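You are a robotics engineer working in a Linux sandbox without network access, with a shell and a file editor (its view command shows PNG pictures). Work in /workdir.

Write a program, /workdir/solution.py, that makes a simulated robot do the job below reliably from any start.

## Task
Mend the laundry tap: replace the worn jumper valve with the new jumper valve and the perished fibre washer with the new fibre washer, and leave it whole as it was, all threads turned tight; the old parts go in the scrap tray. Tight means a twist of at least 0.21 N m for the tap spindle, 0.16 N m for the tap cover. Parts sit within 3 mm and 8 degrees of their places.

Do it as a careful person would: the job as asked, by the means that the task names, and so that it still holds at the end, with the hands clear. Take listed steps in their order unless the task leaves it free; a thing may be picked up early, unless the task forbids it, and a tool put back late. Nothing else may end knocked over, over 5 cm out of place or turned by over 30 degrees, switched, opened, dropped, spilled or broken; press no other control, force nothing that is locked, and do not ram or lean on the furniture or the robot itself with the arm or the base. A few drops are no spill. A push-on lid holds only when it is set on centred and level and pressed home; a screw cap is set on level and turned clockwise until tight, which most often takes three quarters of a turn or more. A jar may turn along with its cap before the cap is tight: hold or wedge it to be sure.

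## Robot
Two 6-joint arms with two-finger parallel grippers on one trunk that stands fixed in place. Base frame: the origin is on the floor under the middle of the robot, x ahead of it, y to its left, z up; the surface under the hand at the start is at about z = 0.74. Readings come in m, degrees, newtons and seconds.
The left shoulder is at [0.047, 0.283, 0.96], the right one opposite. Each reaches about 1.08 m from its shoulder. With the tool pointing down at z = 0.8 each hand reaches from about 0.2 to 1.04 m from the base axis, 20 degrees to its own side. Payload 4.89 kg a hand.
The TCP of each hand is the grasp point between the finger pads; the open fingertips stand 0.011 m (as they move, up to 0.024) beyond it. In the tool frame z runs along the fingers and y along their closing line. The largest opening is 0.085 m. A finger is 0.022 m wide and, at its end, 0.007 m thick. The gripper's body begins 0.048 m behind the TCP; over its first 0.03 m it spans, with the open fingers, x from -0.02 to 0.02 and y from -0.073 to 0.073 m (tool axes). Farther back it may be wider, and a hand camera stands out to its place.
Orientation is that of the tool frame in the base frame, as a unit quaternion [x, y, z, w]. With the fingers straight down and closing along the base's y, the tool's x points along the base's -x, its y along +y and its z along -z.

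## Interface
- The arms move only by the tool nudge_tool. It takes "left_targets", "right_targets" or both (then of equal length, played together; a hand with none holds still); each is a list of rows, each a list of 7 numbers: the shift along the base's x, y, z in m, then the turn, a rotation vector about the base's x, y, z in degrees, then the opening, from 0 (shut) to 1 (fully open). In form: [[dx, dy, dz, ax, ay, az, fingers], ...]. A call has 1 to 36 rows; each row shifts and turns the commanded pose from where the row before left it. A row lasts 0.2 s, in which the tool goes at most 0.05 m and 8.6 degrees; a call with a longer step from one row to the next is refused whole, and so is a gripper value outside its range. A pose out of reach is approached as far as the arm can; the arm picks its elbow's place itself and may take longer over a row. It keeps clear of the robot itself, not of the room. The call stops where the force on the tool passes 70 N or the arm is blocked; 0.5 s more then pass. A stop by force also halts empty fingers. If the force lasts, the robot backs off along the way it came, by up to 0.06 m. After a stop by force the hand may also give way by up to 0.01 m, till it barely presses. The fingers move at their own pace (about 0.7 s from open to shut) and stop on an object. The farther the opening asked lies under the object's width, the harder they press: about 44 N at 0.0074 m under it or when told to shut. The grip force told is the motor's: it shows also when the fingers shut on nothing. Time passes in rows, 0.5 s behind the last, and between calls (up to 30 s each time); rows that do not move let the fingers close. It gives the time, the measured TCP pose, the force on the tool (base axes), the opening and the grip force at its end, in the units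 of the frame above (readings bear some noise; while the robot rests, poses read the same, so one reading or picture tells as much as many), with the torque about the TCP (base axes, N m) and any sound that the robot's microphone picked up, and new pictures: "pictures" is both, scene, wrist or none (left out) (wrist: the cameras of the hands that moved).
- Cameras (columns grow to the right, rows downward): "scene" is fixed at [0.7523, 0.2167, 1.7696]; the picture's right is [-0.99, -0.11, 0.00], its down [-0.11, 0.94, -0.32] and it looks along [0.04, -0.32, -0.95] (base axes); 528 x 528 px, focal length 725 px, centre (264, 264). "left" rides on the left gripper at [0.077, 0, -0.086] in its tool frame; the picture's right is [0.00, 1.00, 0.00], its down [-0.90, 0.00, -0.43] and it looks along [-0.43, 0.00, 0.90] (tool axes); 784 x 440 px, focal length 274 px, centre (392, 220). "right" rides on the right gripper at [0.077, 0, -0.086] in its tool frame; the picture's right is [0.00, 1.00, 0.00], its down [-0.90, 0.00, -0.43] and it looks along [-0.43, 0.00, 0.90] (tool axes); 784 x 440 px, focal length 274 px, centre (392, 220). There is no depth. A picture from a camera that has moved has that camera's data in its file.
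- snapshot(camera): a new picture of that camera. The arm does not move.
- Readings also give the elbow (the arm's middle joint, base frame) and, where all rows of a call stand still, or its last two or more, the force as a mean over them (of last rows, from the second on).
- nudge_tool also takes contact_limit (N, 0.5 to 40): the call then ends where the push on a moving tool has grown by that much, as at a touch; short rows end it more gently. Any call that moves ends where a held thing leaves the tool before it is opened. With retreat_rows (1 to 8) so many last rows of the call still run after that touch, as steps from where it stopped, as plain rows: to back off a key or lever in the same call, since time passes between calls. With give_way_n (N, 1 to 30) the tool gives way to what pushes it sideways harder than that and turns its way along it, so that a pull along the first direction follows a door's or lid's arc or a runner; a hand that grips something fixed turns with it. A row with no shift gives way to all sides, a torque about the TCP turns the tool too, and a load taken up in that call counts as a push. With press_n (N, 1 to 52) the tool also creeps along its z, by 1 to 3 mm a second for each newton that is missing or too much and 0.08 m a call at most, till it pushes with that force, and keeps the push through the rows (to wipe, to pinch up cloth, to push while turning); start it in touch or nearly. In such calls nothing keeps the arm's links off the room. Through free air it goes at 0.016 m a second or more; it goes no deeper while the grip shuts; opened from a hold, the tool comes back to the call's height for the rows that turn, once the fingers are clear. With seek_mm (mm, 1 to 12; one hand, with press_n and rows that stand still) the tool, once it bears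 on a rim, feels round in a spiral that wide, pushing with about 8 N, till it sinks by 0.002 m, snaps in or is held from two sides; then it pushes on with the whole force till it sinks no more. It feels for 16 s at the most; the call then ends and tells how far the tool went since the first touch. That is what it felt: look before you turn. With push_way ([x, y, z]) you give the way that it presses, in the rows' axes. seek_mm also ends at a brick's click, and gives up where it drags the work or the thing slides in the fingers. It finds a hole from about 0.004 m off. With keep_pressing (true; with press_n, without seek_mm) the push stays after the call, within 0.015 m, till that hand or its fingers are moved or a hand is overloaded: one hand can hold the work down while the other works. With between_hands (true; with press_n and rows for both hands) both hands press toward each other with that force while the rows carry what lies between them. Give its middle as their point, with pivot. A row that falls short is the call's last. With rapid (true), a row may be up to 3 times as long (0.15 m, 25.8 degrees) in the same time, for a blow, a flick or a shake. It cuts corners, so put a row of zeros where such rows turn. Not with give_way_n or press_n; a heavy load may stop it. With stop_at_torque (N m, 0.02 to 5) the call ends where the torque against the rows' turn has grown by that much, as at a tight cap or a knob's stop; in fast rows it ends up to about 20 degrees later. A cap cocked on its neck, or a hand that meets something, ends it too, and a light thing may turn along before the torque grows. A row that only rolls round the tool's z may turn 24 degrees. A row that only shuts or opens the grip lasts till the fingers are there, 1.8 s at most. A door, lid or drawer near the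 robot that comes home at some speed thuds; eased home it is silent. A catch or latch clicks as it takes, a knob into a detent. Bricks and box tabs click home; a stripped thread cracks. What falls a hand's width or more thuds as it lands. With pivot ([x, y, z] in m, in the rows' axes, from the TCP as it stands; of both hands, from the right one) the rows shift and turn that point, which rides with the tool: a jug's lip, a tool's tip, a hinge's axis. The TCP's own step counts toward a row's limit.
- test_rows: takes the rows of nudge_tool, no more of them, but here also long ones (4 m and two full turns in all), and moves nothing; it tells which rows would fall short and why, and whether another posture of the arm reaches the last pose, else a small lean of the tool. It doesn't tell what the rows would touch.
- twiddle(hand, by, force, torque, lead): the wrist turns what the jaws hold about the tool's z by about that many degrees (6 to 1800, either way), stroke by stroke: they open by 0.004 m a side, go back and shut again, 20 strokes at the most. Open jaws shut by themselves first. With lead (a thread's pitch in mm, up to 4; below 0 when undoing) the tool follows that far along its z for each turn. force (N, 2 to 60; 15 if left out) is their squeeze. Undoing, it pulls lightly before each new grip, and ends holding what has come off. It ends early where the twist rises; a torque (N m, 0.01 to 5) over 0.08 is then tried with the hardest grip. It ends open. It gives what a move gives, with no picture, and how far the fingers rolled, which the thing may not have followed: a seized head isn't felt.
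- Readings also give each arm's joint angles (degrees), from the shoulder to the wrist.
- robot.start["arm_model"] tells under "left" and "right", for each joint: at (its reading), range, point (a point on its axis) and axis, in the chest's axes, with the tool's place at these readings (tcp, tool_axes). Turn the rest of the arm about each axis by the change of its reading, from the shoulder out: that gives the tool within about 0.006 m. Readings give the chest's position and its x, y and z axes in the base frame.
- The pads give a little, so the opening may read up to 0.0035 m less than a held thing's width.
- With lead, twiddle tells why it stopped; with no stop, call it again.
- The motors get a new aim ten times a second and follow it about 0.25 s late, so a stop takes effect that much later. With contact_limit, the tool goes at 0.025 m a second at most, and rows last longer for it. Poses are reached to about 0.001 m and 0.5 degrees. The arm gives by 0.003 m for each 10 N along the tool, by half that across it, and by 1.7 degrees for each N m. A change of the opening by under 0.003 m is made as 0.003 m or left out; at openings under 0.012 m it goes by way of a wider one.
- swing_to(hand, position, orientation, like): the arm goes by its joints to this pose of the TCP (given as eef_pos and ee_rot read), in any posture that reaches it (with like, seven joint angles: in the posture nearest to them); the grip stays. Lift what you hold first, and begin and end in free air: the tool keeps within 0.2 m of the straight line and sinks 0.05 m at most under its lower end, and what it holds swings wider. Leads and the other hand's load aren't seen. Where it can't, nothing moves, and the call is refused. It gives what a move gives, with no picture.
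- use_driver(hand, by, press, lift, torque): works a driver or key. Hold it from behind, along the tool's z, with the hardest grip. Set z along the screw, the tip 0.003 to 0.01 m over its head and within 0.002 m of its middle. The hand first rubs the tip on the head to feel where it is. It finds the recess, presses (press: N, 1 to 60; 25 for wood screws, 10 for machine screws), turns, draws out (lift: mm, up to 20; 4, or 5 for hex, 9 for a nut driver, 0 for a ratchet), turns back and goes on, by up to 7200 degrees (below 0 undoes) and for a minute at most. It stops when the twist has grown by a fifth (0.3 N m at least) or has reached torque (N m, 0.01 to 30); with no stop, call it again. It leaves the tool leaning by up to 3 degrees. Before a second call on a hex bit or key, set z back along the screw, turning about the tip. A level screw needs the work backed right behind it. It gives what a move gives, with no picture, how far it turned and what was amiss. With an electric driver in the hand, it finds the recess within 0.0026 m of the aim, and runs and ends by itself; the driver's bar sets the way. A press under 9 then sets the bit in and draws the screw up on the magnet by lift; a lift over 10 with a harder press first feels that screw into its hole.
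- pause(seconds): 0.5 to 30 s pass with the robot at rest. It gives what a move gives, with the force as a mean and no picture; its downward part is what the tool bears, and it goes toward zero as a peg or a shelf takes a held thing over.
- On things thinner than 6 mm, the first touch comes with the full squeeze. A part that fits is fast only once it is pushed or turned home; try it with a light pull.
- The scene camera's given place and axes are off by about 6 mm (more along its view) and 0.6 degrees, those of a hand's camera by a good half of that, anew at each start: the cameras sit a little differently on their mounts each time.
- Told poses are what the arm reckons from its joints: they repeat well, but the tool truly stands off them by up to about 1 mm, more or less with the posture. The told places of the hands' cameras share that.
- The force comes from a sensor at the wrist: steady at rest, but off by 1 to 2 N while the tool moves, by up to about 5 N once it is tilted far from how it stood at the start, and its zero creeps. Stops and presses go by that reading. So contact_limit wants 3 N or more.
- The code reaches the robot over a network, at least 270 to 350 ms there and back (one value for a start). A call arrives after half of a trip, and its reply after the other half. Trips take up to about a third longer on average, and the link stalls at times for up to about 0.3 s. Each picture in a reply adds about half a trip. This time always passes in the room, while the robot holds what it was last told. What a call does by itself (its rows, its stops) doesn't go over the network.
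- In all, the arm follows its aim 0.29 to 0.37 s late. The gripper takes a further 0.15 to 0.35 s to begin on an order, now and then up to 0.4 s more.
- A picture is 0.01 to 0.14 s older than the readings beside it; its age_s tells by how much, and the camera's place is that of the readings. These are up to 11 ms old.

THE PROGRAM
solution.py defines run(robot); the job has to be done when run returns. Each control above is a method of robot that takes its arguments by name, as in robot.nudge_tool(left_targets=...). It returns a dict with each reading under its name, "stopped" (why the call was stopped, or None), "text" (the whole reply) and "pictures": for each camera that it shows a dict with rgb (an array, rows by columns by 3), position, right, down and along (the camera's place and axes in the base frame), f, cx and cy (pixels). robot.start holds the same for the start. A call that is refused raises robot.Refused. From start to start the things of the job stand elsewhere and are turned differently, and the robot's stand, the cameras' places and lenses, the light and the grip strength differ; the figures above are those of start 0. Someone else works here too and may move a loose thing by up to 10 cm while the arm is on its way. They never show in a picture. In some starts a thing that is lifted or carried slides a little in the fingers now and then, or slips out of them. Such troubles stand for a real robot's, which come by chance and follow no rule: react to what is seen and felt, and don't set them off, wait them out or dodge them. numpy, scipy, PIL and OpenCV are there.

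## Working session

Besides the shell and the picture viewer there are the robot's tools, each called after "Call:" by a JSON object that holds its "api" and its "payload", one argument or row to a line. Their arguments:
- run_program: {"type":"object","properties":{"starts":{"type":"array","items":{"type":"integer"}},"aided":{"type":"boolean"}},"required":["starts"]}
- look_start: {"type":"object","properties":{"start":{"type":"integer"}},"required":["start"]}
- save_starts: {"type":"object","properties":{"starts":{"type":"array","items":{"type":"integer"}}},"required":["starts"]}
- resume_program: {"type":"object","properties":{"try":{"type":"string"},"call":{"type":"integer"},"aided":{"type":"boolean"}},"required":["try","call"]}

Start 0 reads:
time_s: 0.0
left_eef_pos: [0.6331, 0.2318, 1.0861]
left_ee_rot: [0.0, 1.0, 0.0, 0.0]
left_force: [0.0, -0.3, 0.0]
left_wrist_torque: [0.05, 0.0, 0.01]
left_opening: 0.0853
left_grasp_force: 0.1
left_joint angles: [5.4, 13.4, 0.0, 83.2, 96.7, 90.0, 5.3]
left_elbow: [0.1582, 0.4039, 1.373]
right_eef_pos: [0.5772, -0.4134, 1.1336]
right_ee_rot: [0.0, 1.0, 0.0, 0.001]
right_force: [0.0, -0.2, 0.0]
right_wrist_torque: [0.02, 0.0, 0.0]
right_opening: 0.0853
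right_grasp_force: 0.0
right_joint angles: [-14.3, 1.0, 0.0, 90.4, 91.4, 90.0, -14.3]
right_elbow: [0.069, -0.4151, 1.3851]
chest position: [0.0001, -0.0, 0.9602]
chest axes: [[1.0, 0.0, 0.0], [0.0, 1.0, 0.0], [0.0, 0.0, 1.0]]
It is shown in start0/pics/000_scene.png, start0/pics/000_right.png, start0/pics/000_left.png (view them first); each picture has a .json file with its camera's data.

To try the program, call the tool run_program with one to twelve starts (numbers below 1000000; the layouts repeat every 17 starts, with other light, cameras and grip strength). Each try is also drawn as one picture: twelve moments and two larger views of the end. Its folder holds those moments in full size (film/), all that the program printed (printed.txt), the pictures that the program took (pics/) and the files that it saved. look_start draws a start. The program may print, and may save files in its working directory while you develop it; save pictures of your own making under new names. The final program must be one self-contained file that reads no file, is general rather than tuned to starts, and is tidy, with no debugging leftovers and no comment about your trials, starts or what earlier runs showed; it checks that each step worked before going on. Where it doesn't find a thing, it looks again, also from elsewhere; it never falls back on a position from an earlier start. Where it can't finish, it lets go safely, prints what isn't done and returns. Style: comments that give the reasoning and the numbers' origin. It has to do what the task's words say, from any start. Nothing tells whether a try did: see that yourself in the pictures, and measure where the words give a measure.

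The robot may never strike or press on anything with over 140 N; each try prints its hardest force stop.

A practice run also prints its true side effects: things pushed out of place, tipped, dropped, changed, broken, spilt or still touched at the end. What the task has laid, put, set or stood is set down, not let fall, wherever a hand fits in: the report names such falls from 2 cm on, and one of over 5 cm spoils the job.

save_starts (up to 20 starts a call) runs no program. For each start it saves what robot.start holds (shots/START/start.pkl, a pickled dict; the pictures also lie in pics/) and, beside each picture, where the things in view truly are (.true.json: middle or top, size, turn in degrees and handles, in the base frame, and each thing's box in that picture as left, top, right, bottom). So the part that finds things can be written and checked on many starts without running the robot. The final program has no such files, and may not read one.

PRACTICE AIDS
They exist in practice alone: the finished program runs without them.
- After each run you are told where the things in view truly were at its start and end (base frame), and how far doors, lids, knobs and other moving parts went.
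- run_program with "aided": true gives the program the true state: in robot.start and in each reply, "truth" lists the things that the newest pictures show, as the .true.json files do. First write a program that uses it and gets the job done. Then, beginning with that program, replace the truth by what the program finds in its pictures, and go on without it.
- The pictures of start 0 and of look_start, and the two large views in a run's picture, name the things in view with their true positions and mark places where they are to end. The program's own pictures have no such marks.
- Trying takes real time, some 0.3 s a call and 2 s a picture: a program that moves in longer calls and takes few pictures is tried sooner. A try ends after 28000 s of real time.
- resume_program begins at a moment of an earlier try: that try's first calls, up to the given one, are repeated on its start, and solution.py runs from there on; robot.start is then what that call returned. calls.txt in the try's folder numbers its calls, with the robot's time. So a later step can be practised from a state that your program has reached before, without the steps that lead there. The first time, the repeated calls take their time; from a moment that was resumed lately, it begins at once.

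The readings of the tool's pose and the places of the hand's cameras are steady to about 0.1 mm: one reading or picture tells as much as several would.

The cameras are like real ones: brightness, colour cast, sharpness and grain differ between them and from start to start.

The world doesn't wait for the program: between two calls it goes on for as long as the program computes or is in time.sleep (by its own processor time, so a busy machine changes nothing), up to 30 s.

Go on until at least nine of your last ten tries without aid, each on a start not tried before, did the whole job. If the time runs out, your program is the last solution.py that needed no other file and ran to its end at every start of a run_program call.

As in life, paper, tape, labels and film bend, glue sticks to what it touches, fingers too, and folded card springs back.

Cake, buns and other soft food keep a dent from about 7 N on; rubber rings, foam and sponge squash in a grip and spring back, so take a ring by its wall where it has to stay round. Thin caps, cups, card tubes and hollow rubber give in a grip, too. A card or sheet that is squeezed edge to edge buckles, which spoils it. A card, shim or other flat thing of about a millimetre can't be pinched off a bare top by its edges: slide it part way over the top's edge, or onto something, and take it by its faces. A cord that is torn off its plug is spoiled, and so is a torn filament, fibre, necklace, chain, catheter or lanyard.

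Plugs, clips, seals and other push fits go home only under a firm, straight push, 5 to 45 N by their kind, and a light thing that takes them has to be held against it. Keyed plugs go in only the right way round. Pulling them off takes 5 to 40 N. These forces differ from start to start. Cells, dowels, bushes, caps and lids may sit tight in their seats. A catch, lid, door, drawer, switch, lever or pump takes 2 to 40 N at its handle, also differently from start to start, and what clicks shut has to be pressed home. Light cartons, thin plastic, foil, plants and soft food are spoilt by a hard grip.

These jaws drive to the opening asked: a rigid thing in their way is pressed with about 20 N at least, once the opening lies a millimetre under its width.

```bash
cd /workdir; ls -laR . | head -50; cat start0/pics/*.json; nproc; free -g; python3 --version
```

```text
.:
total 16
drwxr-xr-x  4 agent agent 4096 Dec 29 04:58 .
drwxr-xr-x 22 root  root  4096 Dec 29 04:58 ..
drwxr-xr-x  2 agent agent 4096 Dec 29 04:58 pics
drwxr-xr-x  3 agent agent 4096 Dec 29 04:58 start0

./pics:
total 8
drwxr-xr-x 2 agent agent 4096 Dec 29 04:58 .
drwxr-xr-x 4 agent agent 4096 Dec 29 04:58 ..

./start0:
total 12
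drwxr-xr-x 3 agent agent 4096 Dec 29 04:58 .
drwxr-xr-x 4 agent agent 4096 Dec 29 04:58 ..
drwxr-xr-x 2 agent agent 4096 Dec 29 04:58 pics

./start0/pics:
total 1224
drwxr-xr-x 2 agent agent   4096 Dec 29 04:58 .
drwxr-xr-x 3 agent agent   4096 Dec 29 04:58 ..
-rw-r--r-- 1 agent agent    195 Jan  1  1970 000_left.json
-rw-r--r-- 1 agent agent 394200 Jan  1  1970 000_left.png
-rw-r--r-- 1 agent agent    195 Jan  1  1970 000_right.json
-rw-r--r-- 1 agent agent 471035 Jan  1  1970 000_right.png
-rw-r--r-- 1 agent agent    197 Jan  1  1970 000_scene.json
-rw-r--r-- 1 agent agent 364262 Jan  1  1970 000_scene.png
{"position": [0.5562, 0.2314, 1.1726], "right": [-0.0011, 1.0, 0.0007], "down": [0.9018, 0.0006, 0.4321], "along": [0.4321, 0.0011, -0.9018], "f": 273.7, "cx": 392.0, "cy": 220.0, "age_s": 0.046}{"position": [0.5005, -0.4123, 1.2193], "right": [-0.0016, 1.0, 0.0011], "down": [0.9015, 0.001, 0.4328], "along": [0.4328, 0.0017, -0.9015], "f": 273.7, "cx": 392.0, "cy": 220.0, "age_s": 0.043}{"position": [0.7523, 0.2167, 1.7696], "right": [-0.9935, -0.1135, 0.0], "down": [-0.1074, 0.9399, -0.3241], "along": [0.0368, -0.322, -0.946], "f": 725.3, "cx": 264.0, "cy": 264.0, "age_s": 0.044}2
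               total        used        free      shared  buff/cache   available
Mem:               3           0           3           0           0           3
Swap:              0           0           0
Python 3.13.15
```

View /workdir/start0/pics/000_scene.png

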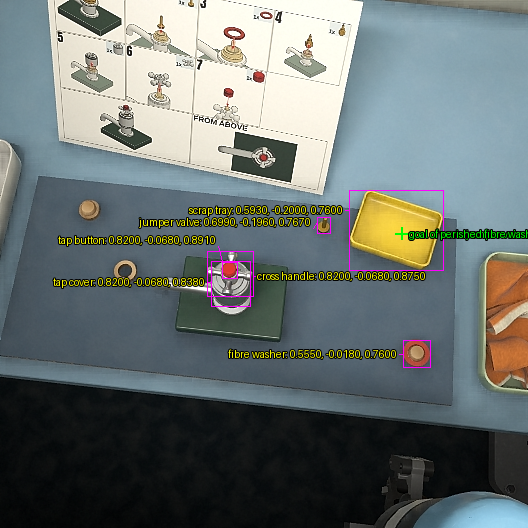

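View /workdir/start0/pics/000_right.png

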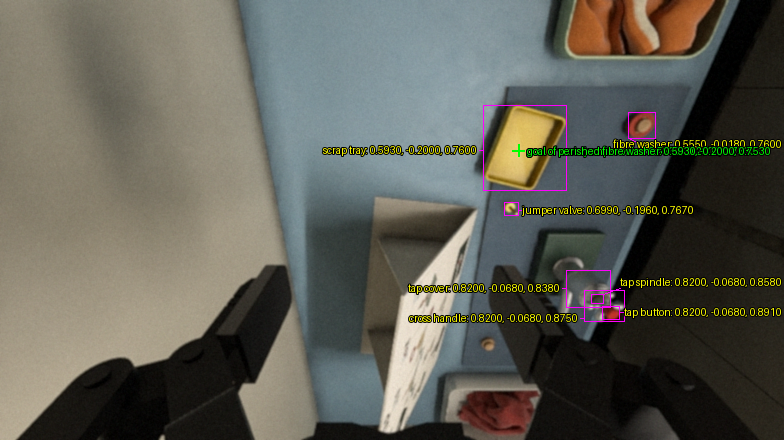

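View /workdir/start0/pics/000_left.png

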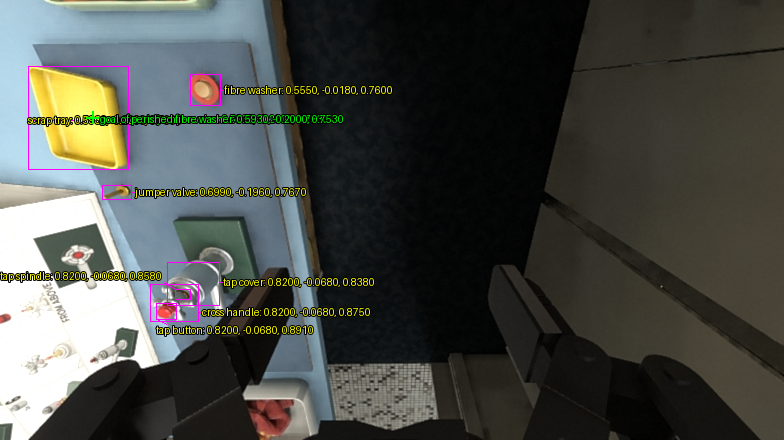

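Call:
{"api": "save_starts", "payload": {
  "starts": [0,1,2,3,4,5,6,7,8,9,10,11,12,13,14,15,16]
}}

```text
shots/0: start.pkl, pics/000_scene.true.json, pics/000_right.true.json, pics/000_left.true.json
shots/1: start.pkl, pics/000_scene.true.json, pics/000_right.true.json, pics/000_left.true.json
shots/2: start.pkl, pics/000_scene.true.json, pics/000_right.true.json, pics/000_left.true.json
shots/3: start.pkl, pics/000_scene.true.json, pics/000_right.true.json, pics/000_left.true.json
shots/4: start.pkl, pics/000_scene.true.json, pics/000_right.true.json, pics/000_left.true.json
shots/5: start.pkl, pics/000_scene.true.json, pics/000_right.true.json, pics/000_left.true.json
shots/6: start.pkl, pics/000_scene.true.json, pics/000_right.true.json, pics/000_left.true.json
shots/7: start.pkl, pics/000_scene.true.json, pics/000_right.true.json, pics/000_left.true.json
shots/8: start.pkl, pics/000_scene.true.json, pics/000_right.true.json, pics/000_left.true.json
shots/9: start.pkl, pics/000_scene.true.json, pics/000_right.true.json, pics/000_left.true.json
shots/10: start.pkl, pics/000_scene.true.json, pics/000_right.true.json, pics/000_left.true.json
shots/11: start.pkl, pics/000_scene.true.json, pics/000_right.true.json, pics/000_left.true.json
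shots/12: start.pkl, pics/000_scene.true.json, pics/000_right.true.json, pics/000_left.true.json
shots/13: start.pkl, pics/000_scene.true.json, pics/000_right.true.json, pics/000_left.true.json
shots/14: start.pkl, pics/000_scene.true.json, pics/000_right.true.json, pics/000_left.true.json
shots/15: start.pkl, pics/000_scene.true.json, pics/000_right.true.json, pics/000_left.true.json
shots/16: start.pkl, pics/000_scene.true.json, pics/000_right.true.json, pics/000_left.true.json
```

Call:
{"api": "look_start", "payload": {
  "start": 1
}}

```text
time_s: 0.0
left_eef_pos: [0.5412, 0.1456, 1.0979]
left_ee_rot: [0.0, 1.0, 0.0, 0.0]
left_force: [-0.1, 0.1, -0.1]
left_wrist_torque: [-0.01, -0.01, 0.0]
left_opening: 0.0851
left_grasp_force: 0.1
left_joint angles: [15.7, 6.5, 0.0, 89.7, 96.2, 90.0, 15.7]
left_elbow: [0.1042, 0.4, 1.3819]
right_eef_pos: [0.4892, -0.2745, 1.1209]
right_ee_rot: [0.002, 1.0, 0.001, 0.0]
right_force: [0.0, -0.1, 0.0]
right_wrist_torque: [0.02, 0.0, -0.01]
right_opening: 0.0851
right_grasp_force: 0.2
right_joint angles: [1.4, -8.0, 0.0, 100.6, 92.6, 89.9, 1.6]
right_elbow: [0.001, -0.414, 1.3811]
chest position: [0.0, -0.0, 0.96]
chest axes: [[1.0, 0.0, 0.0], [0.0, 1.0, 0.0], [0.0, 0.0, 1.0]]
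pictures: runs/002_start1/pics/000_scene.png, runs/002_start1/pics/000_right.png, runs/002_start1/pics/000_left.png
```

```bash
cd /workdir; cat shots/0/pics/000_scene.true.json; echo; cat shots/0/pics/000_right.true.json; echo; python3 -c "
import pickle
d=pickle.load(open('shots/0/start.pkl','rb'))
for k,v in d.items():
    if k=='pictures':
        for c,p in v.items(): print(c,{a:(b if a!='rgb' else b.shape) for a,b in p.items()})
    else: print(k,repr(v))
"; pip list 2>/dev/null
```

```text
{"time_s": 0.0, "things": [{"name": "jumper valve", "centre": [0.699, -0.196, 0.767], "size": [0.018, 0.018, 0.036], "yaw": -31.0, "tilt": 0, "foot_top_z": [0.749, 0.785], "box": [317, 217, 330, 233]}, {"name": "fibre washer", "centre": [0.555, -0.018, 0.76], "size": [0.038, 0.038, 0.003], "yaw": -180.0, "tilt": 0, "foot_top_z": [0.759, 0.762], "box": [403, 340, 430, 367]}, {"name": "cross handle", "centre": [0.82, -0.068, 0.875], "size": [0.058, 0.058, 0.02], "yaw": -180.0, "tilt": 0, "foot_top_z": [0.865, 0.885], "box": [207, 251, 253, 296]}, {"name": "tap spindle", "centre": [0.82, -0.068, 0.858], "size": [0.029, 0.033, 0.068], "yaw": -180.0, "tilt": 0, "foot_top_z": [0.824, 0.892]}, {"name": "tap cover", "centre": [0.82, -0.068, 0.838], "size": [0.052, 0.052, 0.046], "yaw": 180.0, "tilt": 0, "foot_top_z": [0.815, 0.861], "box": [211, 261, 250, 306]}, {"name": "tap button", "centre": [0.82, -0.068, 0.891], "size": [0.018, 0.018, 0.012], "yaw": -180.0, "tilt": 0, "foot_top_z": [0.885, 0.897], "box": [222, 262, 237, 278]}, {"name": "tap scrap", "top": [0.593, -0.2, 0.753], "size": [0.084, 0.114], "yaw": 76.0}, {"name": "scrap tray", "centre": [0.593, -0.2, 0.76], "size": [0.09, 0.12, 0.022], "yaw": 76.0, "tilt": 0, "foot_top_z": [0.749, 0.771], "box": [349, 190, 443, 270]}]}
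{"time_s": 0.0, "things": [{"name": "jumper valve", "centre": [0.699, -0.196, 0.767], "size": [0.018, 0.018, 0.036], "yaw": -31.0, "tilt": 0, "foot_top_z": [0.749, 0.785], "box": [504, 202, 518, 215]}, {"name": "fibre washer", "centre": [0.555, -0.018, 0.76], "size": [0.038, 0.038, 0.003], "yaw": -180.0, "tilt": 0, "foot_top_z": [0.759, 0.762], "box": [628, 112, 655, 138]}, {"name": "cross handle", "centre": [0.82, -0.068, 0.875], "size": [0.058, 0.058, 0.02], "yaw": -180.0, "tilt": 0, "foot_top_z": [0.865, 0.885], "box": [584, 290, 624, 321]}, {"name": "tap spindle", "centre": [0.82, -0.068, 0.858], "size": [0.029, 0.033, 0.068], "yaw": -180.0, "tilt": 0, "foot_top_z": [0.824, 0.892], "box": [591, 294, 603, 303]}, {"name": "tap cover", "centre": [0.82, -0.068, 0.838], "size": [0.052, 0.052, 0.046], "yaw": 180.0, "tilt": 0, "foot_top_z": [0.815, 0.861], "box": [566, 270, 610, 307]}, {"name": "tap button", "centre": [0.82, -0.068, 0.891], "size": [0.018, 0.018, 0.012], "yaw": -180.0, "tilt": 0, "foot_top_z": [0.885, 0.897], "box": [602, 306, 619, 319]}, {"name": "tap scrap", "top": [0.593, -0.2, 0.753], "size": [0.084, 0.114], "yaw": 76.0}, {"name": "scrap tray", "centre": [0.593, -0.2, 0.76], "size": [0.09, 0.12, 0.022], "yaw": 76.0, "tilt": 0, "foot_top_z": [0.749, 0.771], "box": [483, 105, 566, 190]}]}
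stopped None
text 'time_s: 0.0\nleft_eef_pos: [0.6331, 0.2318, 1.0861]\nleft_ee_rot: [0.0, 1.0, 0.0, 0.0]\nleft_force: [0.0, -0.3, 0.0]\nleft_wrist_torque: [0.05, 0.0, 0.01]\nleft_opening: 0.0853\nleft_grasp_force: 0.1\nleft_joint angles: [5.4, 13.4, 0.0, 83.2, 96.7, 90.0, 5.3]\nleft_elbow: [0.1582, 0.4039, 1.373]\nright_eef_pos: [0.5772, -0.4134, 1.1336]\nright_ee_rot: [0.0, 1.0, 0.0, 0.001]\nright_force: [0.0, -0.2, 0.0]\nright_wrist_torque: [0.02, 0.0, 0.0]\nright_opening: 0.0853\nright_grasp_force: 0.0\nright_joint angles: [-14.3, 1.0, 0.0, 90.4, 91.4, 90.0, -14.3]\nright_elbow: [0.069, -0.4151, 1.3851]\nchest position: [0.0001, -0.0, 0.9602]\nchest axes: [[1.0, 0.0, 0.0], [0.0, 1.0, 0.0], [0.0, 0.0, 1.0]]'
time_s 0.0
left_eef_pos [0.6331, 0.2318, 1.0861]
left_ee_rot [0.0, 1.0, 0.0, 0.0]
left_force [0.0, -0.3, 0.0]
left_wrist_torque [0.05, 0.0, 0.01]
left_opening 0.0853
left_grasp_force 0.1
left_joint angles [5.4, 13.4, 0.0, 83.2, 96.7, 90.0, 5.3]
left_elbow [0.1582, 0.4039, 1.373]
right_eef_pos [0.5772, -0.4134, 1.1336]
right_ee_rot [0.0, 1.0, 0.0, 0.001]
right_force [0.0, -0.2, 0.0]
right_wrist_torque [0.02, 0.0, 0.0]
right_opening 0.0853
right_grasp_force 0.0
right_joint angles [-14.3, 1.0, 0.0, 90.4, 91.4, 90.0, -14.3]
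right_elbow [0.069, -0.4151, 1.3851]
chest position [0.0001, -0.0, 0.9602]
chest axes [[1.0, 0.0, 0.0], [0.0, 1.0, 0.0], [0.0, 0.0, 1.0]]
scene {'position': array([0.7523, 0.2167, 1.7696]), 'right': array([-0.9935, -0.1135,  0.    ]), 'down': array([-0.1074,  0.9399, -0.3241]), 'along': array([ 0.0368, -0.322 , -0.946 ]), 'f': 725.3, 'cx': 264.0, 'cy': 264.0, 'age_s': 0.044, 'rgb': (528, 528, 3)}
right {'position': array([ 0.5005, -0.4123,  1.2193]), 'right': array([-0.0016,  1.    ,  0.0011]), 'down': array([0.9015, 0.001 , 0.4328]), 'along': array([ 0.4328,  0.0017, -0.9015]), 'f': 273.7, 'cx': 392.0, 'cy': 220.0, 'age_s': 0.043, 'rgb': (440, 784, 3)}
left {'position': array([0.5562, 0.2314, 1.1726]), 'right': array([-1.1e-03,  1.0e+00,  7.0e-04]), 'down': array([9.018e-01, 6.000e-04, 4.321e-01]), 'along': array([ 0.4321,  0.0011, -0.9018]), 'f': 273.7, 'cx': 392.0, 'cy': 220.0, 'age_s': 0.046, 'rgb': (440, 784, 3)}
arm_model {'left': {'at': [5.35, 13.41, 0.01, 83.23, 96.68, 89.99, 5.35], 'range': [[-170.0, 170.0], [-95.0, 112.0], [0.0, 0.0], [2.0, 164.0], [-66.0, 273.0], [-170.0, 170.0], [-175.0, 175.0]], 'point': [[0.06, 0.42, 0.0], [0.0471, 0.2826, 0.0], [0.0471, 0.2826, 0.0], [0.1575, 0.4038, 0.4134], [0.5452, 0.3675, 0.3681], [0.5333, 0.2411, 0.3681], [0.633, 0.2317, 0.2681]], 'axis': [[0.0, 0.0, -1.0], [0.0933, 0.9956, 0.0], [0.0, 0.0, 0.0], [0.0933, 0.9956, 0.0], [-0.0933, -0.9956, 0.0], [0.9956, -0.0933, 0.0006], [-0.0006, 0.0002, 1.0]], 'slides': [False, False, False, False, False, False, False], 'tcp': [0.633, 0.2317, 0.1261], 'tool_axes': [[-1.0, 0.0001, -0.0006], [0.0001, 1.0, -0.0002], [0.0006, -0.0002, -1.0]]}, 'right': {'at': [-14.3, 0.98, 0.0, 90.39, 91.43, 89.98, -14.31], 'range': [[-170.0, 170.0], [-95.0, 112.0], [0.0, 0.0], [2.0, 164.0], [-66.0, 273.0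], [-170.0, 170.0], [-175.0, 175.0]], 'point': [[0.06, -0.42, 0.0], [0.0941, -0.2863, 0.0], [0.0941, -0.2863, 0.0], [0.0688, -0.415, 0.4249], [0.4485, -0.5118, 0.4156], [0.4799, -0.3887, 0.4156], [0.5769, -0.4134, 0.3157]], 'axis': [[0.0, 0.0, 1.0], [0.2469, 0.969, 0.0], [0.0, 0.0, 0.0], [0.2469, 0.969, 0.0], [-0.2469, -0.969, 0.0], [-0.969, 0.2469, -0.0011], [0.0011, 0.0001, -1.0]], 'slides': [False, False, False, False, False, False, False], 'tcp': [0.5771, -0.4134, 0.1736], 'tool_axes': [[-1.0, -0.0002, -0.0011], [-0.0002, 1.0, 0.0001], [0.0011, 0.0001, -1.0]]}}
```

```bash
cd /workdir; python3 -c "
from PIL import Image
import pickle
ims=[Image.fromarray(pickle.load(open(f'shots/{i}/start.pkl','rb'))['pictures']['scene']['rgb']) for i in range(17)]
for k in range(2):
    W=Image.new('RGB',(528*3,528*3))
    for i,im in enumerate(ims[k*9:k*9+9]): W.paste(im,((i%3)*528,(i//3)*528))
    W.save(f'/tmp/m{k}.png')
"
```

```text
(no output)
```

View /tmp/m0.png

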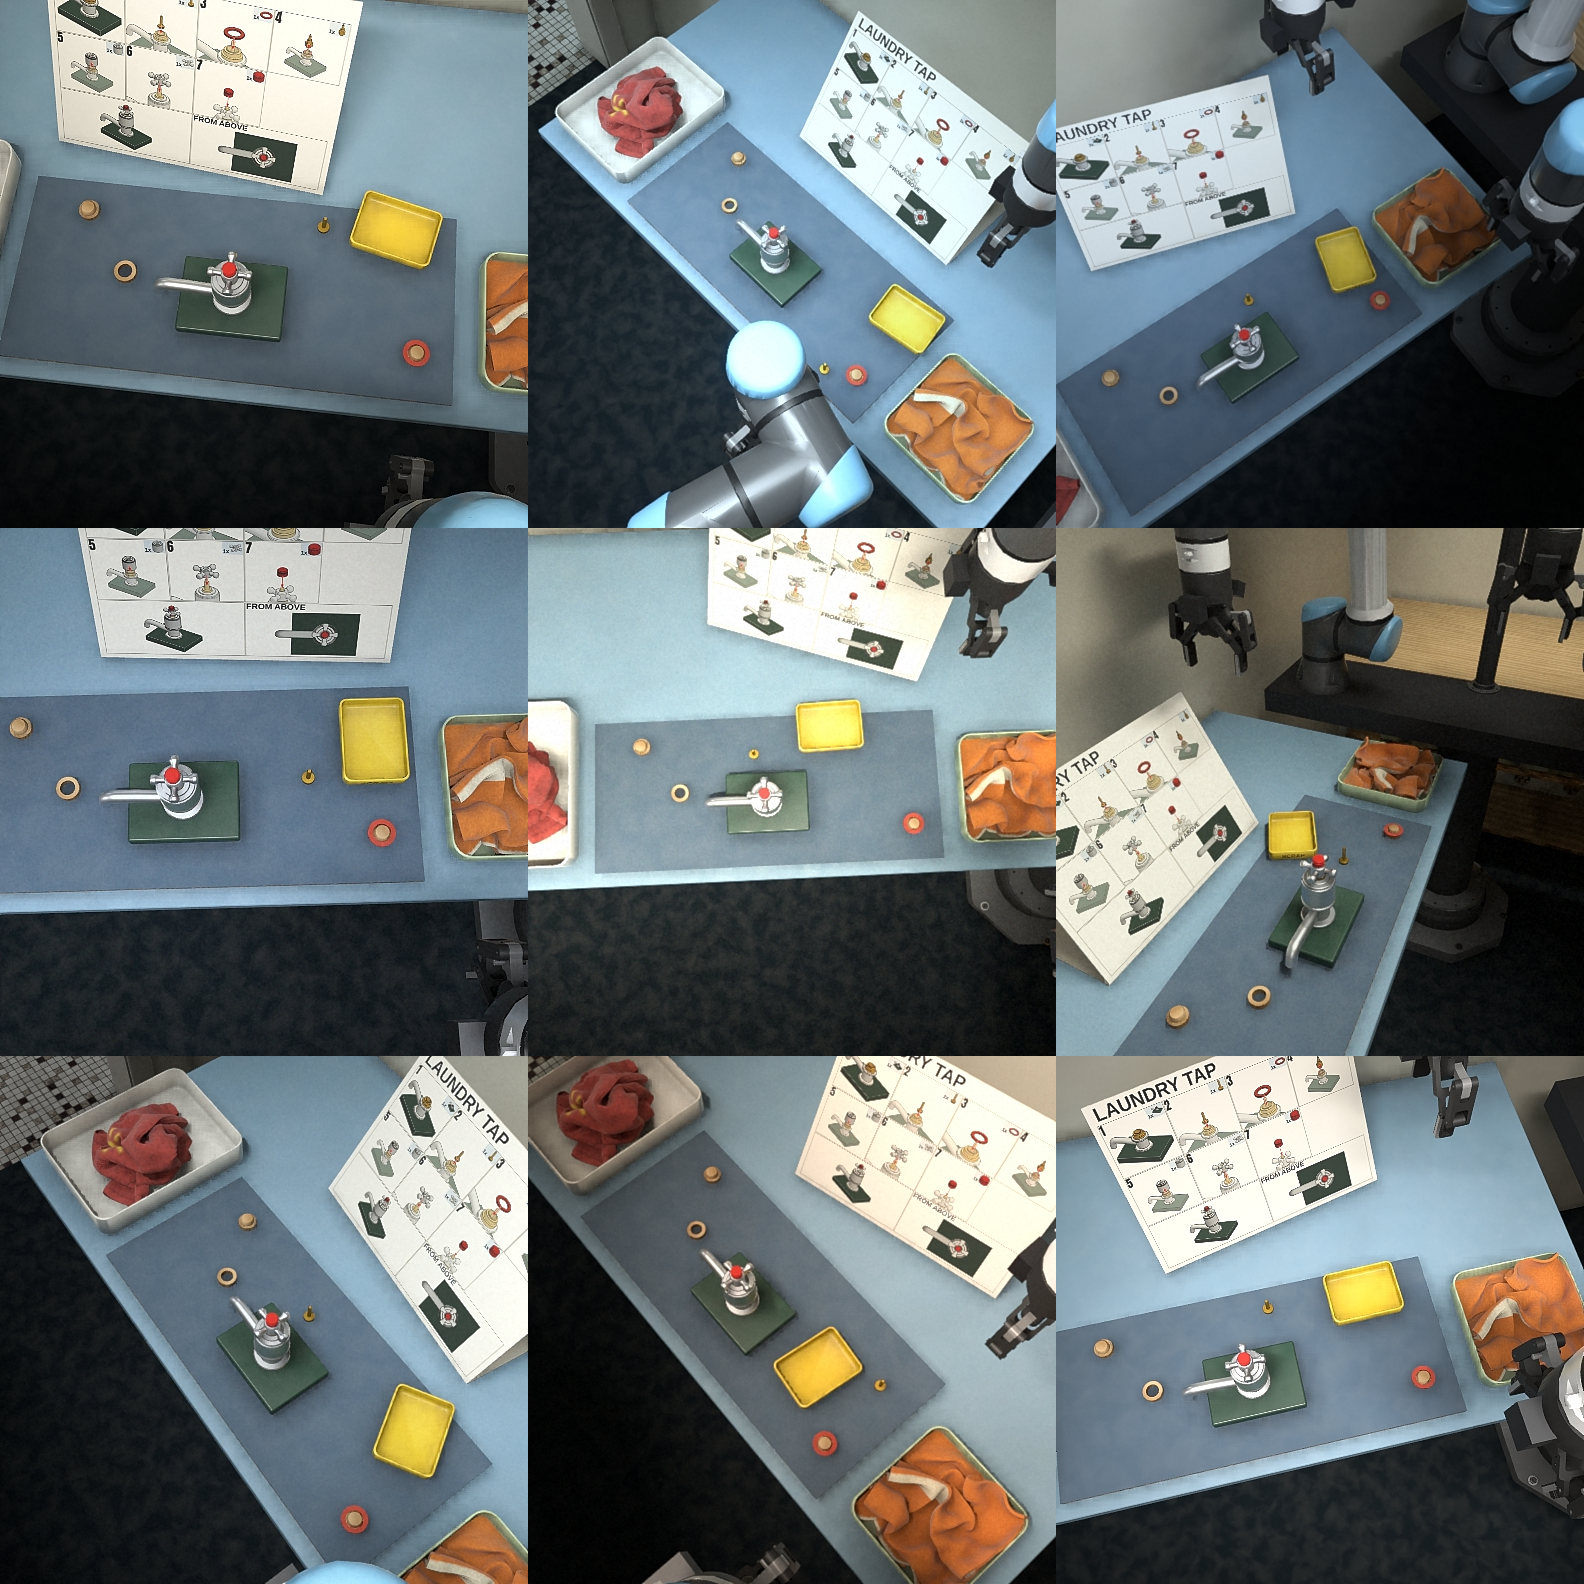

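View /tmp/m1.png

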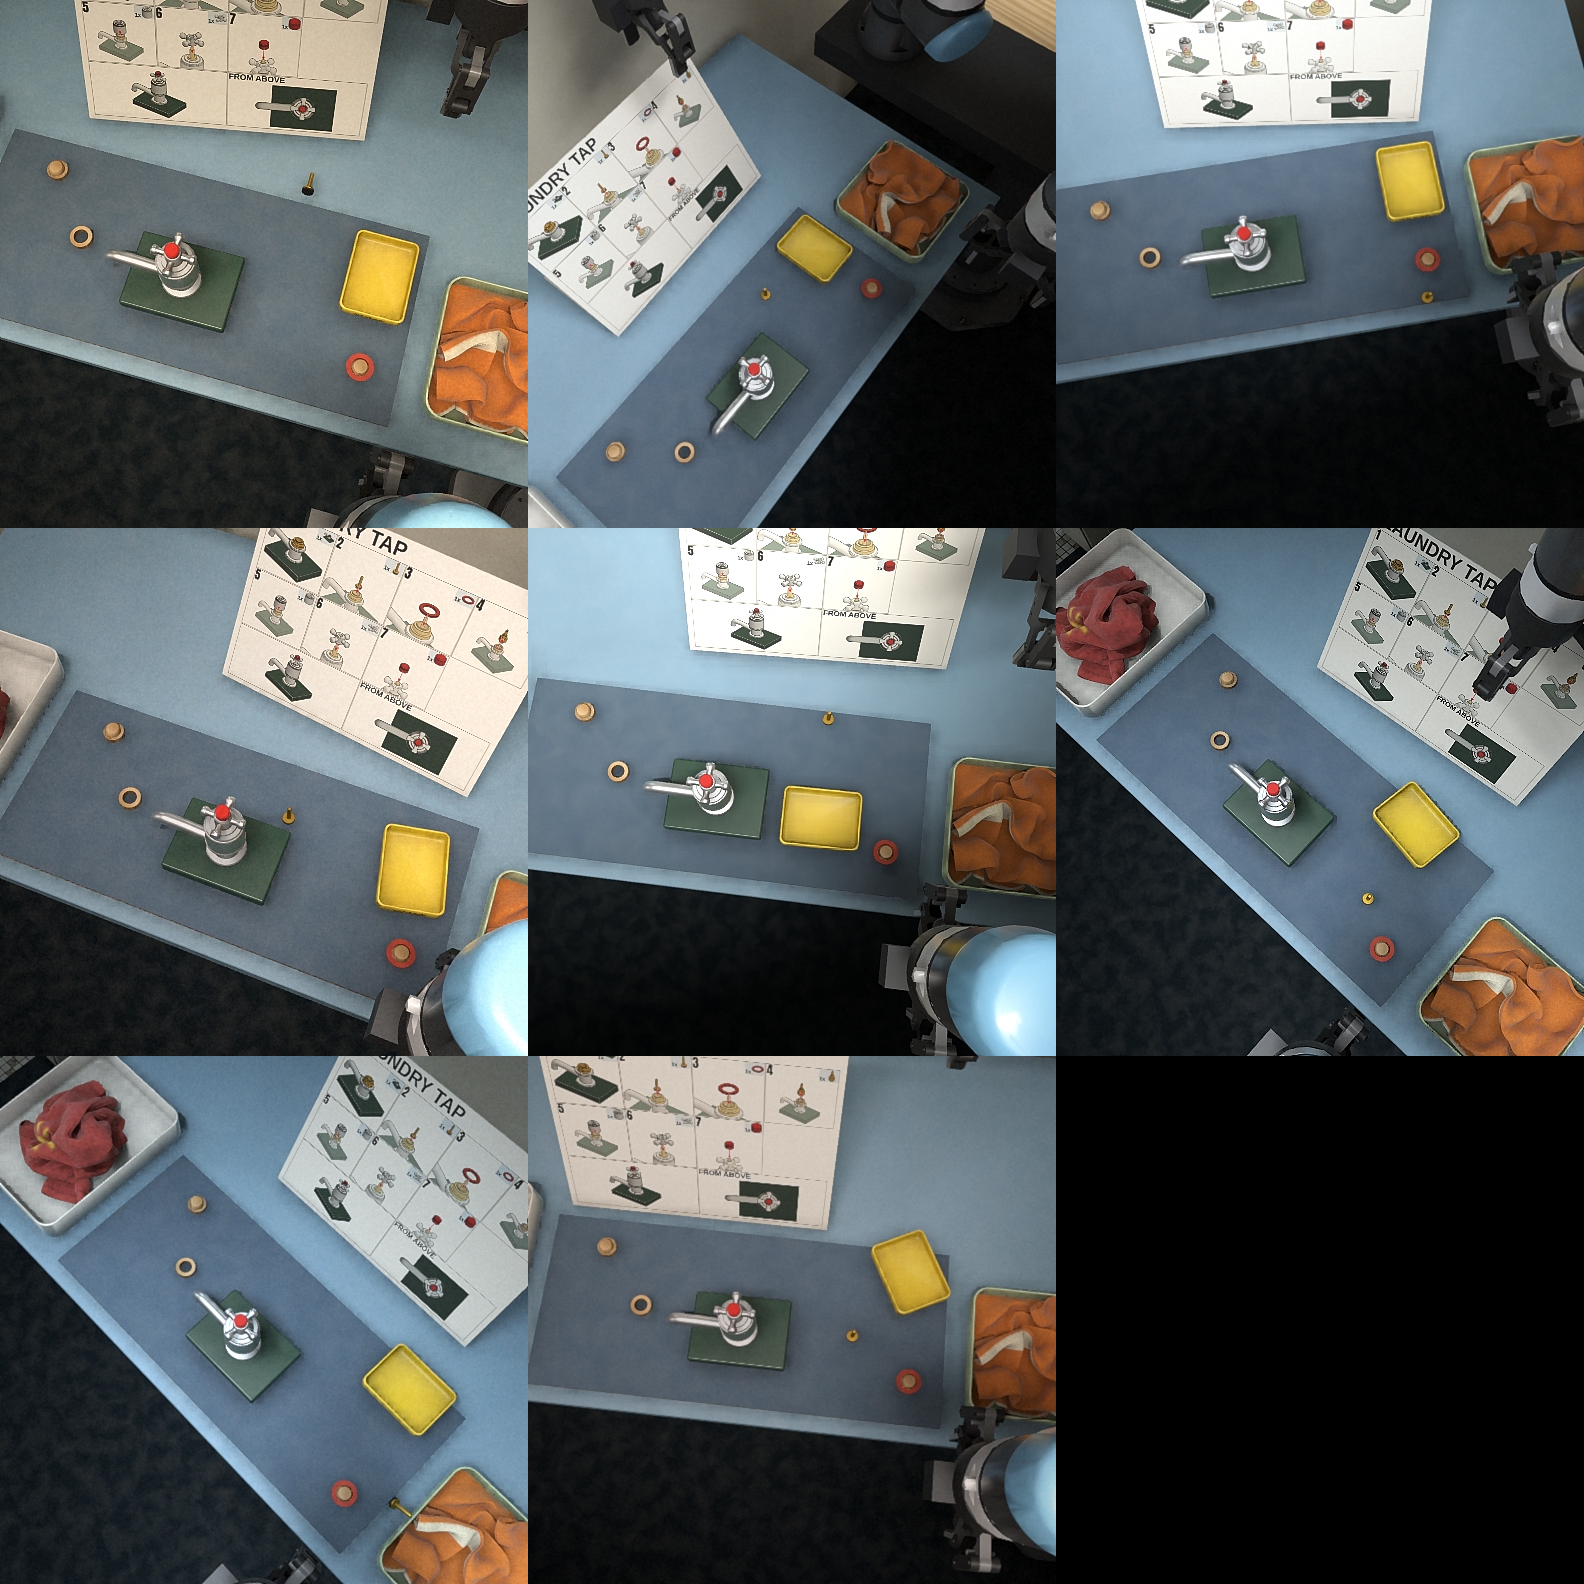

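```bash
cd /workdir; python3 -c "
import json,pickle
for i in range(17):
    T={}
    for c in ['scene','right','left']:
        for t in json.load(open(f'shots/{i}/pics/000_{c}.true.json'))['things']: T.setdefault(t['name'],t)
    d=pickle.load(open(f'shots/{i}/start.pkl','rb'))
    print(i,'L',d['left_eef_pos'],'R',d['right_eef_pos'],'cam',d['pictures']['scene']['position'],d['pictures']['scene']['f'],d['pictures']['left']['f'],d['pictures']['right']['f'], d['chest position'])
    for n in ['tap button','cross handle','tap spindle','jumper valve','fibre washer','scrap tray']:
        t=T.get(n)
        if t: print('    ',n,t['centre'],t['size'],t['yaw'],t['tilt'],t['foot_top_z'])
    print('    ',[n for n in T if n not in ['tap button','cross handle','tap spindle','jumper valve','fibre washer','scrap tray','tap cover','tap scrap']])
"; python3 -c "
import numpy,scipy,cv2,PIL;print(numpy.__version__,scipy.__version__,cv2.__version__,PIL.__version__)
try:
    import matplotlib; print('mpl')
except Exception as e: print(e)"
```

```text
0 L [0.6331, 0.2318, 1.0861] R [0.5772, -0.4134, 1.1336] cam [0.7523 0.2167 1.7696] 725.3 273.7 273.7 [0.0001, -0.0, 0.9602]
     tap button [0.82, -0.068, 0.891] [0.018, 0.018, 0.012] -180.0 0 [0.885, 0.897]
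     cross handle [0.82, -0.068, 0.875] [0.058, 0.058, 0.02] -180.0 0 [0.865, 0.885]
     tap spindle [0.82, -0.068, 0.858] [0.029, 0.033, 0.068] -180.0 0 [0.824, 0.892]
     jumper valve [0.699, -0.196, 0.767] [0.018, 0.018, 0.036] -31.0 0 [0.749, 0.785]
     fibre washer [0.555, -0.018, 0.76] [0.038, 0.038, 0.003] -180.0 0 [0.759, 0.762]
     scrap tray [0.593, -0.2, 0.76] [0.09, 0.12, 0.022] 76.0 0 [0.749, 0.771]
     []
1 L [0.5412, 0.1456, 1.0979] R [0.4892, -0.2745, 1.1209] cam [0.3742 0.2719 2.053 ] 725.3 273.7 273.7 [0.0, -0.0, 0.96]
     tap button [0.82, -0.118, 0.891] [0.018, 0.018, 0.012] -180.0 0 [0.885, 0.897]
     cross handle [0.82, -0.118, 0.875] [0.058, 0.058, 0.02] -180.0 0 [0.865, 0.885]
     jumper valve [0.605, -0.036, 0.767] [0.018, 0.018, 0.036] -142.0 0 [0.749, 0.785]
     fibre washer [0.555, -0.068, 0.76] [0.038, 0.038, 0.003] -180.0 0 [0.759, 0.762]
     scrap tray [0.563, -0.214, 0.76] [0.09, 0.12, 0.022] 98.0 0 [0.749, 0.771]
     ['apricot towel', 'towel basket']
2 L [0.4728, 0.0276, 1.1555] R [0.5535, -0.3846, 1.1759] cam [0.9541 0.2033 2.0552] 721.0 273.7 273.7 [0.0, -0.0, 0.96]
     tap button [0.82, -0.168, 0.891] [0.018, 0.018, 0.012] -180.0 0 [0.885, 0.897]
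     cross handle [0.82, -0.168, 0.875] [0.058, 0.058, 0.02] -180.0 0 [0.865, 0.885]
     jumper valve [0.76, -0.265, 0.767] [0.018, 0.018, 0.036] -115.0 0 [0.749, 0.785]
     fibre washer [0.555, -0.118, 0.76] [0.038, 0.038, 0.003] -180.0 0 [0.759, 0.762]
     ['tap leaflet']
3 L [0.535, 0.1671, 1.0883] R [0.5355, -0.4241, 1.0986] cam [0.7165 0.1253 1.7246] 725.3 273.7 273.7 [0.0001, 0.0, 0.9599]
     tap button [0.82, -0.118, 0.891] [0.018, 0.018, 0.012] -180.0 0 [0.885, 0.897]
     cross handle [0.82, -0.118, 0.875] [0.058, 0.058, 0.02] -180.0 0 [0.865, 0.885]
     tap spindle [0.82, -0.118, 0.858] [0.029, 0.033, 0.068] -180.0 0 [0.824, 0.892]
     jumper valve [0.65, -0.15, 0.767] [0.018, 0.018, 0.036] -98.0 0 [0.749, 0.785]
     fibre washer [0.555, -0.068, 0.76] [0.038, 0.038, 0.003] -180.0 0 [0.759, 0.762]
     scrap tray [0.558, -0.198, 0.76] [0.09, 0.12, 0.022] 180.0 0 [0.749, 0.771]
     ['tap leaflet']
4 L [0.4731, 0.038, 1.1074] R [0.5392, -0.3688, 1.0755] cam [ 0.7827 -0.0558  1.7596] 544.7 273.7 273.7 [-0.0, -0.0, 0.96]
     tap button [0.82, -0.168, 0.891] [0.018, 0.018, 0.012] -180.0 0 [0.885, 0.897]
     cross handle [0.82, -0.168, 0.875] [0.058, 0.058, 0.02] -180.0 0 [0.865, 0.885]
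     jumper valve [0.842, -0.261, 0.767] [0.018, 0.018, 0.036] 52.0 0 [0.749, 0.785]
     fibre washer [0.555, -0.118, 0.76] [0.038, 0.038, 0.003] -180.0 0 [0.759, 0.762]
     scrap tray [0.699, -0.306, 0.76] [0.09, 0.12, 0.022] 92.0 0 [0.749, 0.771]
     ['tap leaflet', 'apricot towel', 'towel basket']
5 L [0.4643, 0.0949, 1.1543] R [0.6497, -0.3726, 1.094] cam [1.3553 0.101  1.4497] 540.7 273.7 273.7 [0.0001, 0.0002, 0.9602]
     tap button [0.82, -0.118, 0.891] [0.018, 0.018, 0.012] -180.0 0 [0.885, 0.897]
     cross handle [0.82, -0.118, 0.875] [0.058, 0.058, 0.02] -180.0 0 [0.865, 0.885]
     tap spindle [0.82, -0.118, 0.858] [0.029, 0.033, 0.068] -180.0 0 [0.824, 0.892]
     jumper valve [0.666, -0.131, 0.767] [0.018, 0.018, 0.036] -4.0 0 [0.749, 0.785]
     fibre washer [0.555, -0.068, 0.76] [0.038, 0.038, 0.003] -180.0 0 [0.759, 0.762]
     scrap tray [0.645, -0.246, 0.76] [0.09, 0.12, 0.022] 117.0 0 [0.749, 0.771]
     ['tap leaflet', 'tap body']
6 L [0.472, 0.0464, 1.1441] R [0.5086, -0.4322, 1.0887] cam [0.4901 0.0694 1.7259] 674.4 273.7 273.7 [0.0, -0.0002, 0.9599]
     tap button [0.82, -0.168, 0.891] [0.018, 0.018, 0.012] -180.0 0 [0.885, 0.897]
     cross handle [0.82, -0.168, 0.875] [0.058, 0.058, 0.02] -180.0 0 [0.865, 0.885]
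     jumper valve [0.845, -0.26, 0.767] [0.018, 0.018, 0.036] -13.0 0 [0.749, 0.785]
     fibre washer [0.555, -0.118, 0.76] [0.038, 0.038, 0.003] -180.0 0 [0.759, 0.762]
     scrap tray [0.603, -0.268, 0.76] [0.09, 0.12, 0.022] 31.0 0 [0.749, 0.771]
     ['tap leaflet', 'apricot towel', 'towel basket']
7 L [0.4722, 0.0455, 1.174] R [0.4855, -0.3989, 1.0702] cam [ 0.4831 -0.0401  1.775 ] 644.6 273.7 273.7 [0.0001, -0.0001, 0.96]
     tap button [0.82, -0.218, 0.891] [0.018, 0.018, 0.012] -180.0 0 [0.885, 0.897]
     cross handle [0.82, -0.218, 0.875] [0.058, 0.058, 0.02] -180.0 0 [0.865, 0.885]
     jumper valve [0.567, -0.299, 0.767] [0.018, 0.018, 0.036] -126.0 0 [0.749, 0.785]
     fibre washer [0.555, -0.168, 0.76] [0.038, 0.038, 0.003] -180.0 0 [0.759, 0.762]
     scrap tray [0.654, -0.24, 0.76] [0.09, 0.12, 0.022] -7.0 0 [0.749, 0.771]
     ['apricot towel', 'towel basket', 'tap leaflet']
8 L [0.5523, 0.0947, 1.1321] R [0.5308, -0.3088, 1.1202] cam [0.7628 0.1463 1.6858] 597.9 273.7 273.7 [-0.0, -0.0001, 0.96]
     tap button [0.82, -0.118, 0.891] [0.018, 0.018, 0.012] -180.0 0 [0.885, 0.897]
     cross handle [0.82, -0.118, 0.875] [0.058, 0.058, 0.02] -180.0 0 [0.865, 0.885]
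     jumper valve [0.774, -0.243, 0.767] [0.018, 0.018, 0.036] -109.0 0 [0.749, 0.785]
     fibre washer [0.555, -0.068, 0.76] [0.038, 0.038, 0.003] -180.0 0 [0.759, 0.762]
     scrap tray [0.613, -0.231, 0.76] [0.09, 0.12, 0.022] 91.0 0 [0.749, 0.771]
     ['tap leaflet', 'apricot towel', 'towel basket']
9 L [0.5528, 0.0897, 1.0932] R [0.554, -0.3842, 1.0709] cam [0.6426 0.0671 1.7096] 705.6 273.7 273.7 [-0.0002, 0.0001, 0.96]
     tap button [0.82, -0.168, 0.891] [0.018, 0.018, 0.012] -180.0 0 [0.885, 0.897]
     cross handle [0.82, -0.168, 0.875] [0.058, 0.058, 0.02] -180.0 0 [0.865, 0.885]
     jumper valve [0.688, -0.369, 0.746] [0.018, 0.018, 0.036] -163.0 101 [0.731, 0.762]
     fibre washer [0.555, -0.118, 0.76] [0.038, 0.038, 0.003] 180.0 0 [0.759, 0.762]
     scrap tray [0.558, -0.248, 0.76] [0.09, 0.12, 0.022] 180.0 0 [0.749, 0.771]
     ['tap leaflet', 'apricot towel', 'towel basket']
10 L [0.5589, 0.0338, 1.0772] R [0.5924, -0.5215, 1.1147] cam [ 0.9146 -0.0261  1.702 ] 543.6 273.7 273.7 [-0.0001, -0.0001, 0.9597]
     tap button [0.82, -0.168, 0.891] [0.018, 0.018, 0.012] -180.0 0 [0.885, 0.897]
     cross handle [0.82, -0.168, 0.875] [0.058, 0.058, 0.02] -180.0 0 [0.865, 0.885]
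     tap spindle [0.82, -0.168, 0.858] [0.029, 0.033, 0.068] -180.0 0 [0.824, 0.892]
     jumper valve [0.685, -0.264, 0.767] [0.018, 0.018, 0.036] 49.0 0 [0.749, 0.785]
     fibre washer [0.555, -0.118, 0.76] [0.038, 0.038, 0.003] -180.0 0 [0.759, 0.762]
     scrap tray [0.558, -0.248, 0.76] [0.09, 0.12, 0.022] 180.0 0 [0.749, 0.771]
     ['tap leaflet', 'apricot towel', 'towel basket']
11 L [0.5514, 0.1061, 1.1338] R [0.6044, -0.4609, 1.1476] cam [0.7547 0.1448 1.7659] 662.6 273.7 273.7 [0.0003, 0.0, 0.9602]
     tap button [0.82, -0.118, 0.891] [0.018, 0.018, 0.012] -180.0 0 [0.885, 0.897]
     cross handle [0.82, -0.118, 0.875] [0.058, 0.058, 0.02] -180.0 0 [0.865, 0.885]
     tap spindle [0.82, -0.118, 0.858] [0.029, 0.033, 0.068] -180.0 0 [0.824, 0.892]
     jumper valve [0.566, -0.011, 0.767] [0.018, 0.018, 0.036] -72.0 0 [0.749, 0.785]
     fibre washer [0.555, -0.068, 0.76] [0.038, 0.038, 0.003] -180.0 0 [0.759, 0.762]
     ['tap leaflet']
12 L [0.5519, 0.0976, 1.0855] R [0.4869, -0.37, 1.0773] cam [0.651  0.1901 1.7006] 725.3 273.7 273.7 [-0.0001, -0.0, 0.9602]
     tap button [0.82, -0.118, 0.891] [0.018, 0.018, 0.012] -180.0 0 [0.885, 0.897]
     cross handle [0.82, -0.118, 0.875] [0.058, 0.058, 0.02] -180.0 0 [0.865, 0.885]
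     jumper valve [0.758, -0.198, 0.767] [0.018, 0.018, 0.036] -165.0 0 [0.749, 0.785]
     fibre washer [0.555, -0.068, 0.76] [0.038, 0.038, 0.003] -180.0 0 [0.759, 0.762]
     scrap tray [0.572, -0.183, 0.76] [0.09, 0.12, 0.022] -169.0 0 [0.749, 0.771]
     ['tap leaflet', 'apricot towel', 'towel basket']
13 L [0.5551, 0.0744, 1.0957] R [0.4906, -0.2728, 1.1457] cam [0.6818 0.0511 1.7278] 634.5 273.7 273.7 [-0.0001, 0.0, 0.96]
     tap button [0.82, -0.118, 0.891] [0.018, 0.018, 0.012] -180.0 0 [0.885, 0.897]
     cross handle [0.82, -0.118, 0.875] [0.058, 0.058, 0.02] -180.0 0 [0.865, 0.885]
     jumper valve [0.664, -0.269, 0.767] [0.018, 0.018, 0.036] 139.0 0 [0.749, 0.785]
     fibre washer [0.555, -0.068, 0.76] [0.038, 0.038, 0.003] -180.0 0 [0.759, 0.762]
     scrap tray [0.658, -0.107, 0.76] [0.09, 0.12, 0.022] -89.0 0 [0.749, 0.771]
     ['tap leaflet', 'apricot towel', 'towel basket']
14 L [0.5512, 0.0975, 1.0713] R [0.6724, -0.39, 1.0682] cam [0.6103 0.0244 1.7206] 607.4 273.7 273.7 [-0.0, -0.0, 0.9602]
     tap button [0.82, -0.118, 0.891] [0.018, 0.018, 0.012] -180.0 0 [0.885, 0.897]
     cross handle [0.82, -0.118, 0.875] [0.058, 0.058, 0.02] -180.0 0 [0.865, 0.885]
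     tap spindle [0.82, -0.118, 0.858] [0.029, 0.033, 0.068] -180.0 0 [0.824, 0.892]
     jumper valve [0.621, -0.112, 0.767] [0.018, 0.018, 0.036] -74.0 0 [0.749, 0.785]
     fibre washer [0.555, -0.068, 0.76] [0.038, 0.038, 0.003] -180.0 0 [0.759, 0.762]
     scrap tray [0.642, -0.252, 0.76] [0.09, 0.12, 0.022] 81.0 0 [0.749, 0.771]
     ['tap leaflet', 'apricot towel', 'tap body', 'tap board', 'towel basket']
15 L [0.5575, 0.0582, 1.0754] R [0.5477, -0.3966, 1.1331] cam [ 0.6083 -0.0027  1.7658] 668.9 273.7 273.7 [-0.0, -0.0001, 0.9601]
     tap button [0.82, -0.168, 0.891] [0.018, 0.018, 0.012] -180.0 0 [0.885, 0.897]
     cross handle [0.82, -0.168, 0.875] [0.058, 0.058, 0.02] -180.0 0 [0.865, 0.885]
     jumper valve [0.481, -0.162, 0.757] [0.018, 0.018, 0.036] 99.0 54 [0.738, 0.777]
     fibre washer [0.555, -0.118, 0.76] [0.038, 0.038, 0.003] -180.0 0 [0.759, 0.762]
     scrap tray [0.592, -0.3, 0.76] [0.09, 0.12, 0.022] 89.0 0 [0.749, 0.771]
     ['tap leaflet', 'apricot towel', 'towel basket']
16 L [0.5546, 0.0832, 1.0804] R [0.5823, -0.4345, 1.0913] cam [0.7301 0.0923 1.7406] 643.9 273.7 273.7 [0.0001, 0.0002, 0.96]
     tap button [0.82, -0.118, 0.891] [0.018, 0.018, 0.012] -180.0 0 [0.885, 0.897]
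     cross handle [0.82, -0.118, 0.875] [0.058, 0.058, 0.02] -180.0 0 [0.865, 0.885]
     tap spindle [0.82, -0.118, 0.858] [0.029, 0.033, 0.068] -180.0 0 [0.824, 0.892]
     jumper valve [0.646, -0.131, 0.767] [0.018, 0.018, 0.036] -80.0 0 [0.749, 0.785]
     fibre washer [0.555, -0.068, 0.76] [0.038, 0.038, 0.003] -180.0 0 [0.759, 0.762]
     scrap tray [0.564, -0.242, 0.76] [0.09, 0.12, 0.022] -153.0 0 [0.749, 0.771]
     ['apricot towel', 'tap leaflet', 'towel basket']
2.3.5 1.16.1 4.12.0 12.3.0
No module named 'matplotlib'
```

Call:
{"api": "save_starts", "payload": {
  "starts": [17,18,19,26,32,43,49,60,66,1009,1015,5000,5001,5002,123456]
}}

```text
shots/17: start.pkl, pics/000_scene.true.json, pics/000_right.true.json, pics/000_left.true.json
shots/18: start.pkl, pics/000_scene.true.json, pics/000_right.true.json, pics/000_left.true.json
shots/19: start.pkl, pics/000_scene.true.json, pics/000_right.true.json, pics/000_left.true.json
shots/26: start.pkl, pics/000_scene.true.json, pics/000_right.true.json, pics/000_left.true.json
shots/32: start.pkl, pics/000_scene.true.json, pics/000_right.true.json, pics/000_left.true.json
shots/43: start.pkl, pics/000_scene.true.json, pics/000_right.true.json, pics/000_left.true.json
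shots/49: start.pkl, pics/000_scene.true.json, pics/000_right.true.json, pics/000_left.true.json
shots/60: start.pkl, pics/000_scene.true.json, pics/000_right.true.json, pics/000_left.true.json
shots/66: start.pkl, pics/000_scene.true.json, pics/000_right.true.json, pics/000_left.true.json
shots/1009: start.pkl, pics/000_scene.true.json, pics/000_right.true.json, pics/000_left.true.json
shots/1015: start.pkl, pics/000_scene.true.json, pics/000_right.true.json, pics/000_left.true.json
shots/5000: start.pkl, pics/000_scene.true.json, pics/000_right.true.json, pics/000_left.true.json
shots/5001: start.pkl, pics/000_scene.true.json, pics/000_right.true.json, pics/000_left.true.json
shots/5002: start.pkl, pics/000_scene.true.json, pics/000_right.true.json, pics/000_left.true.json
shots/123456: start.pkl, pics/000_scene.true.json, pics/000_right.true.json, pics/000_left.true.json
```

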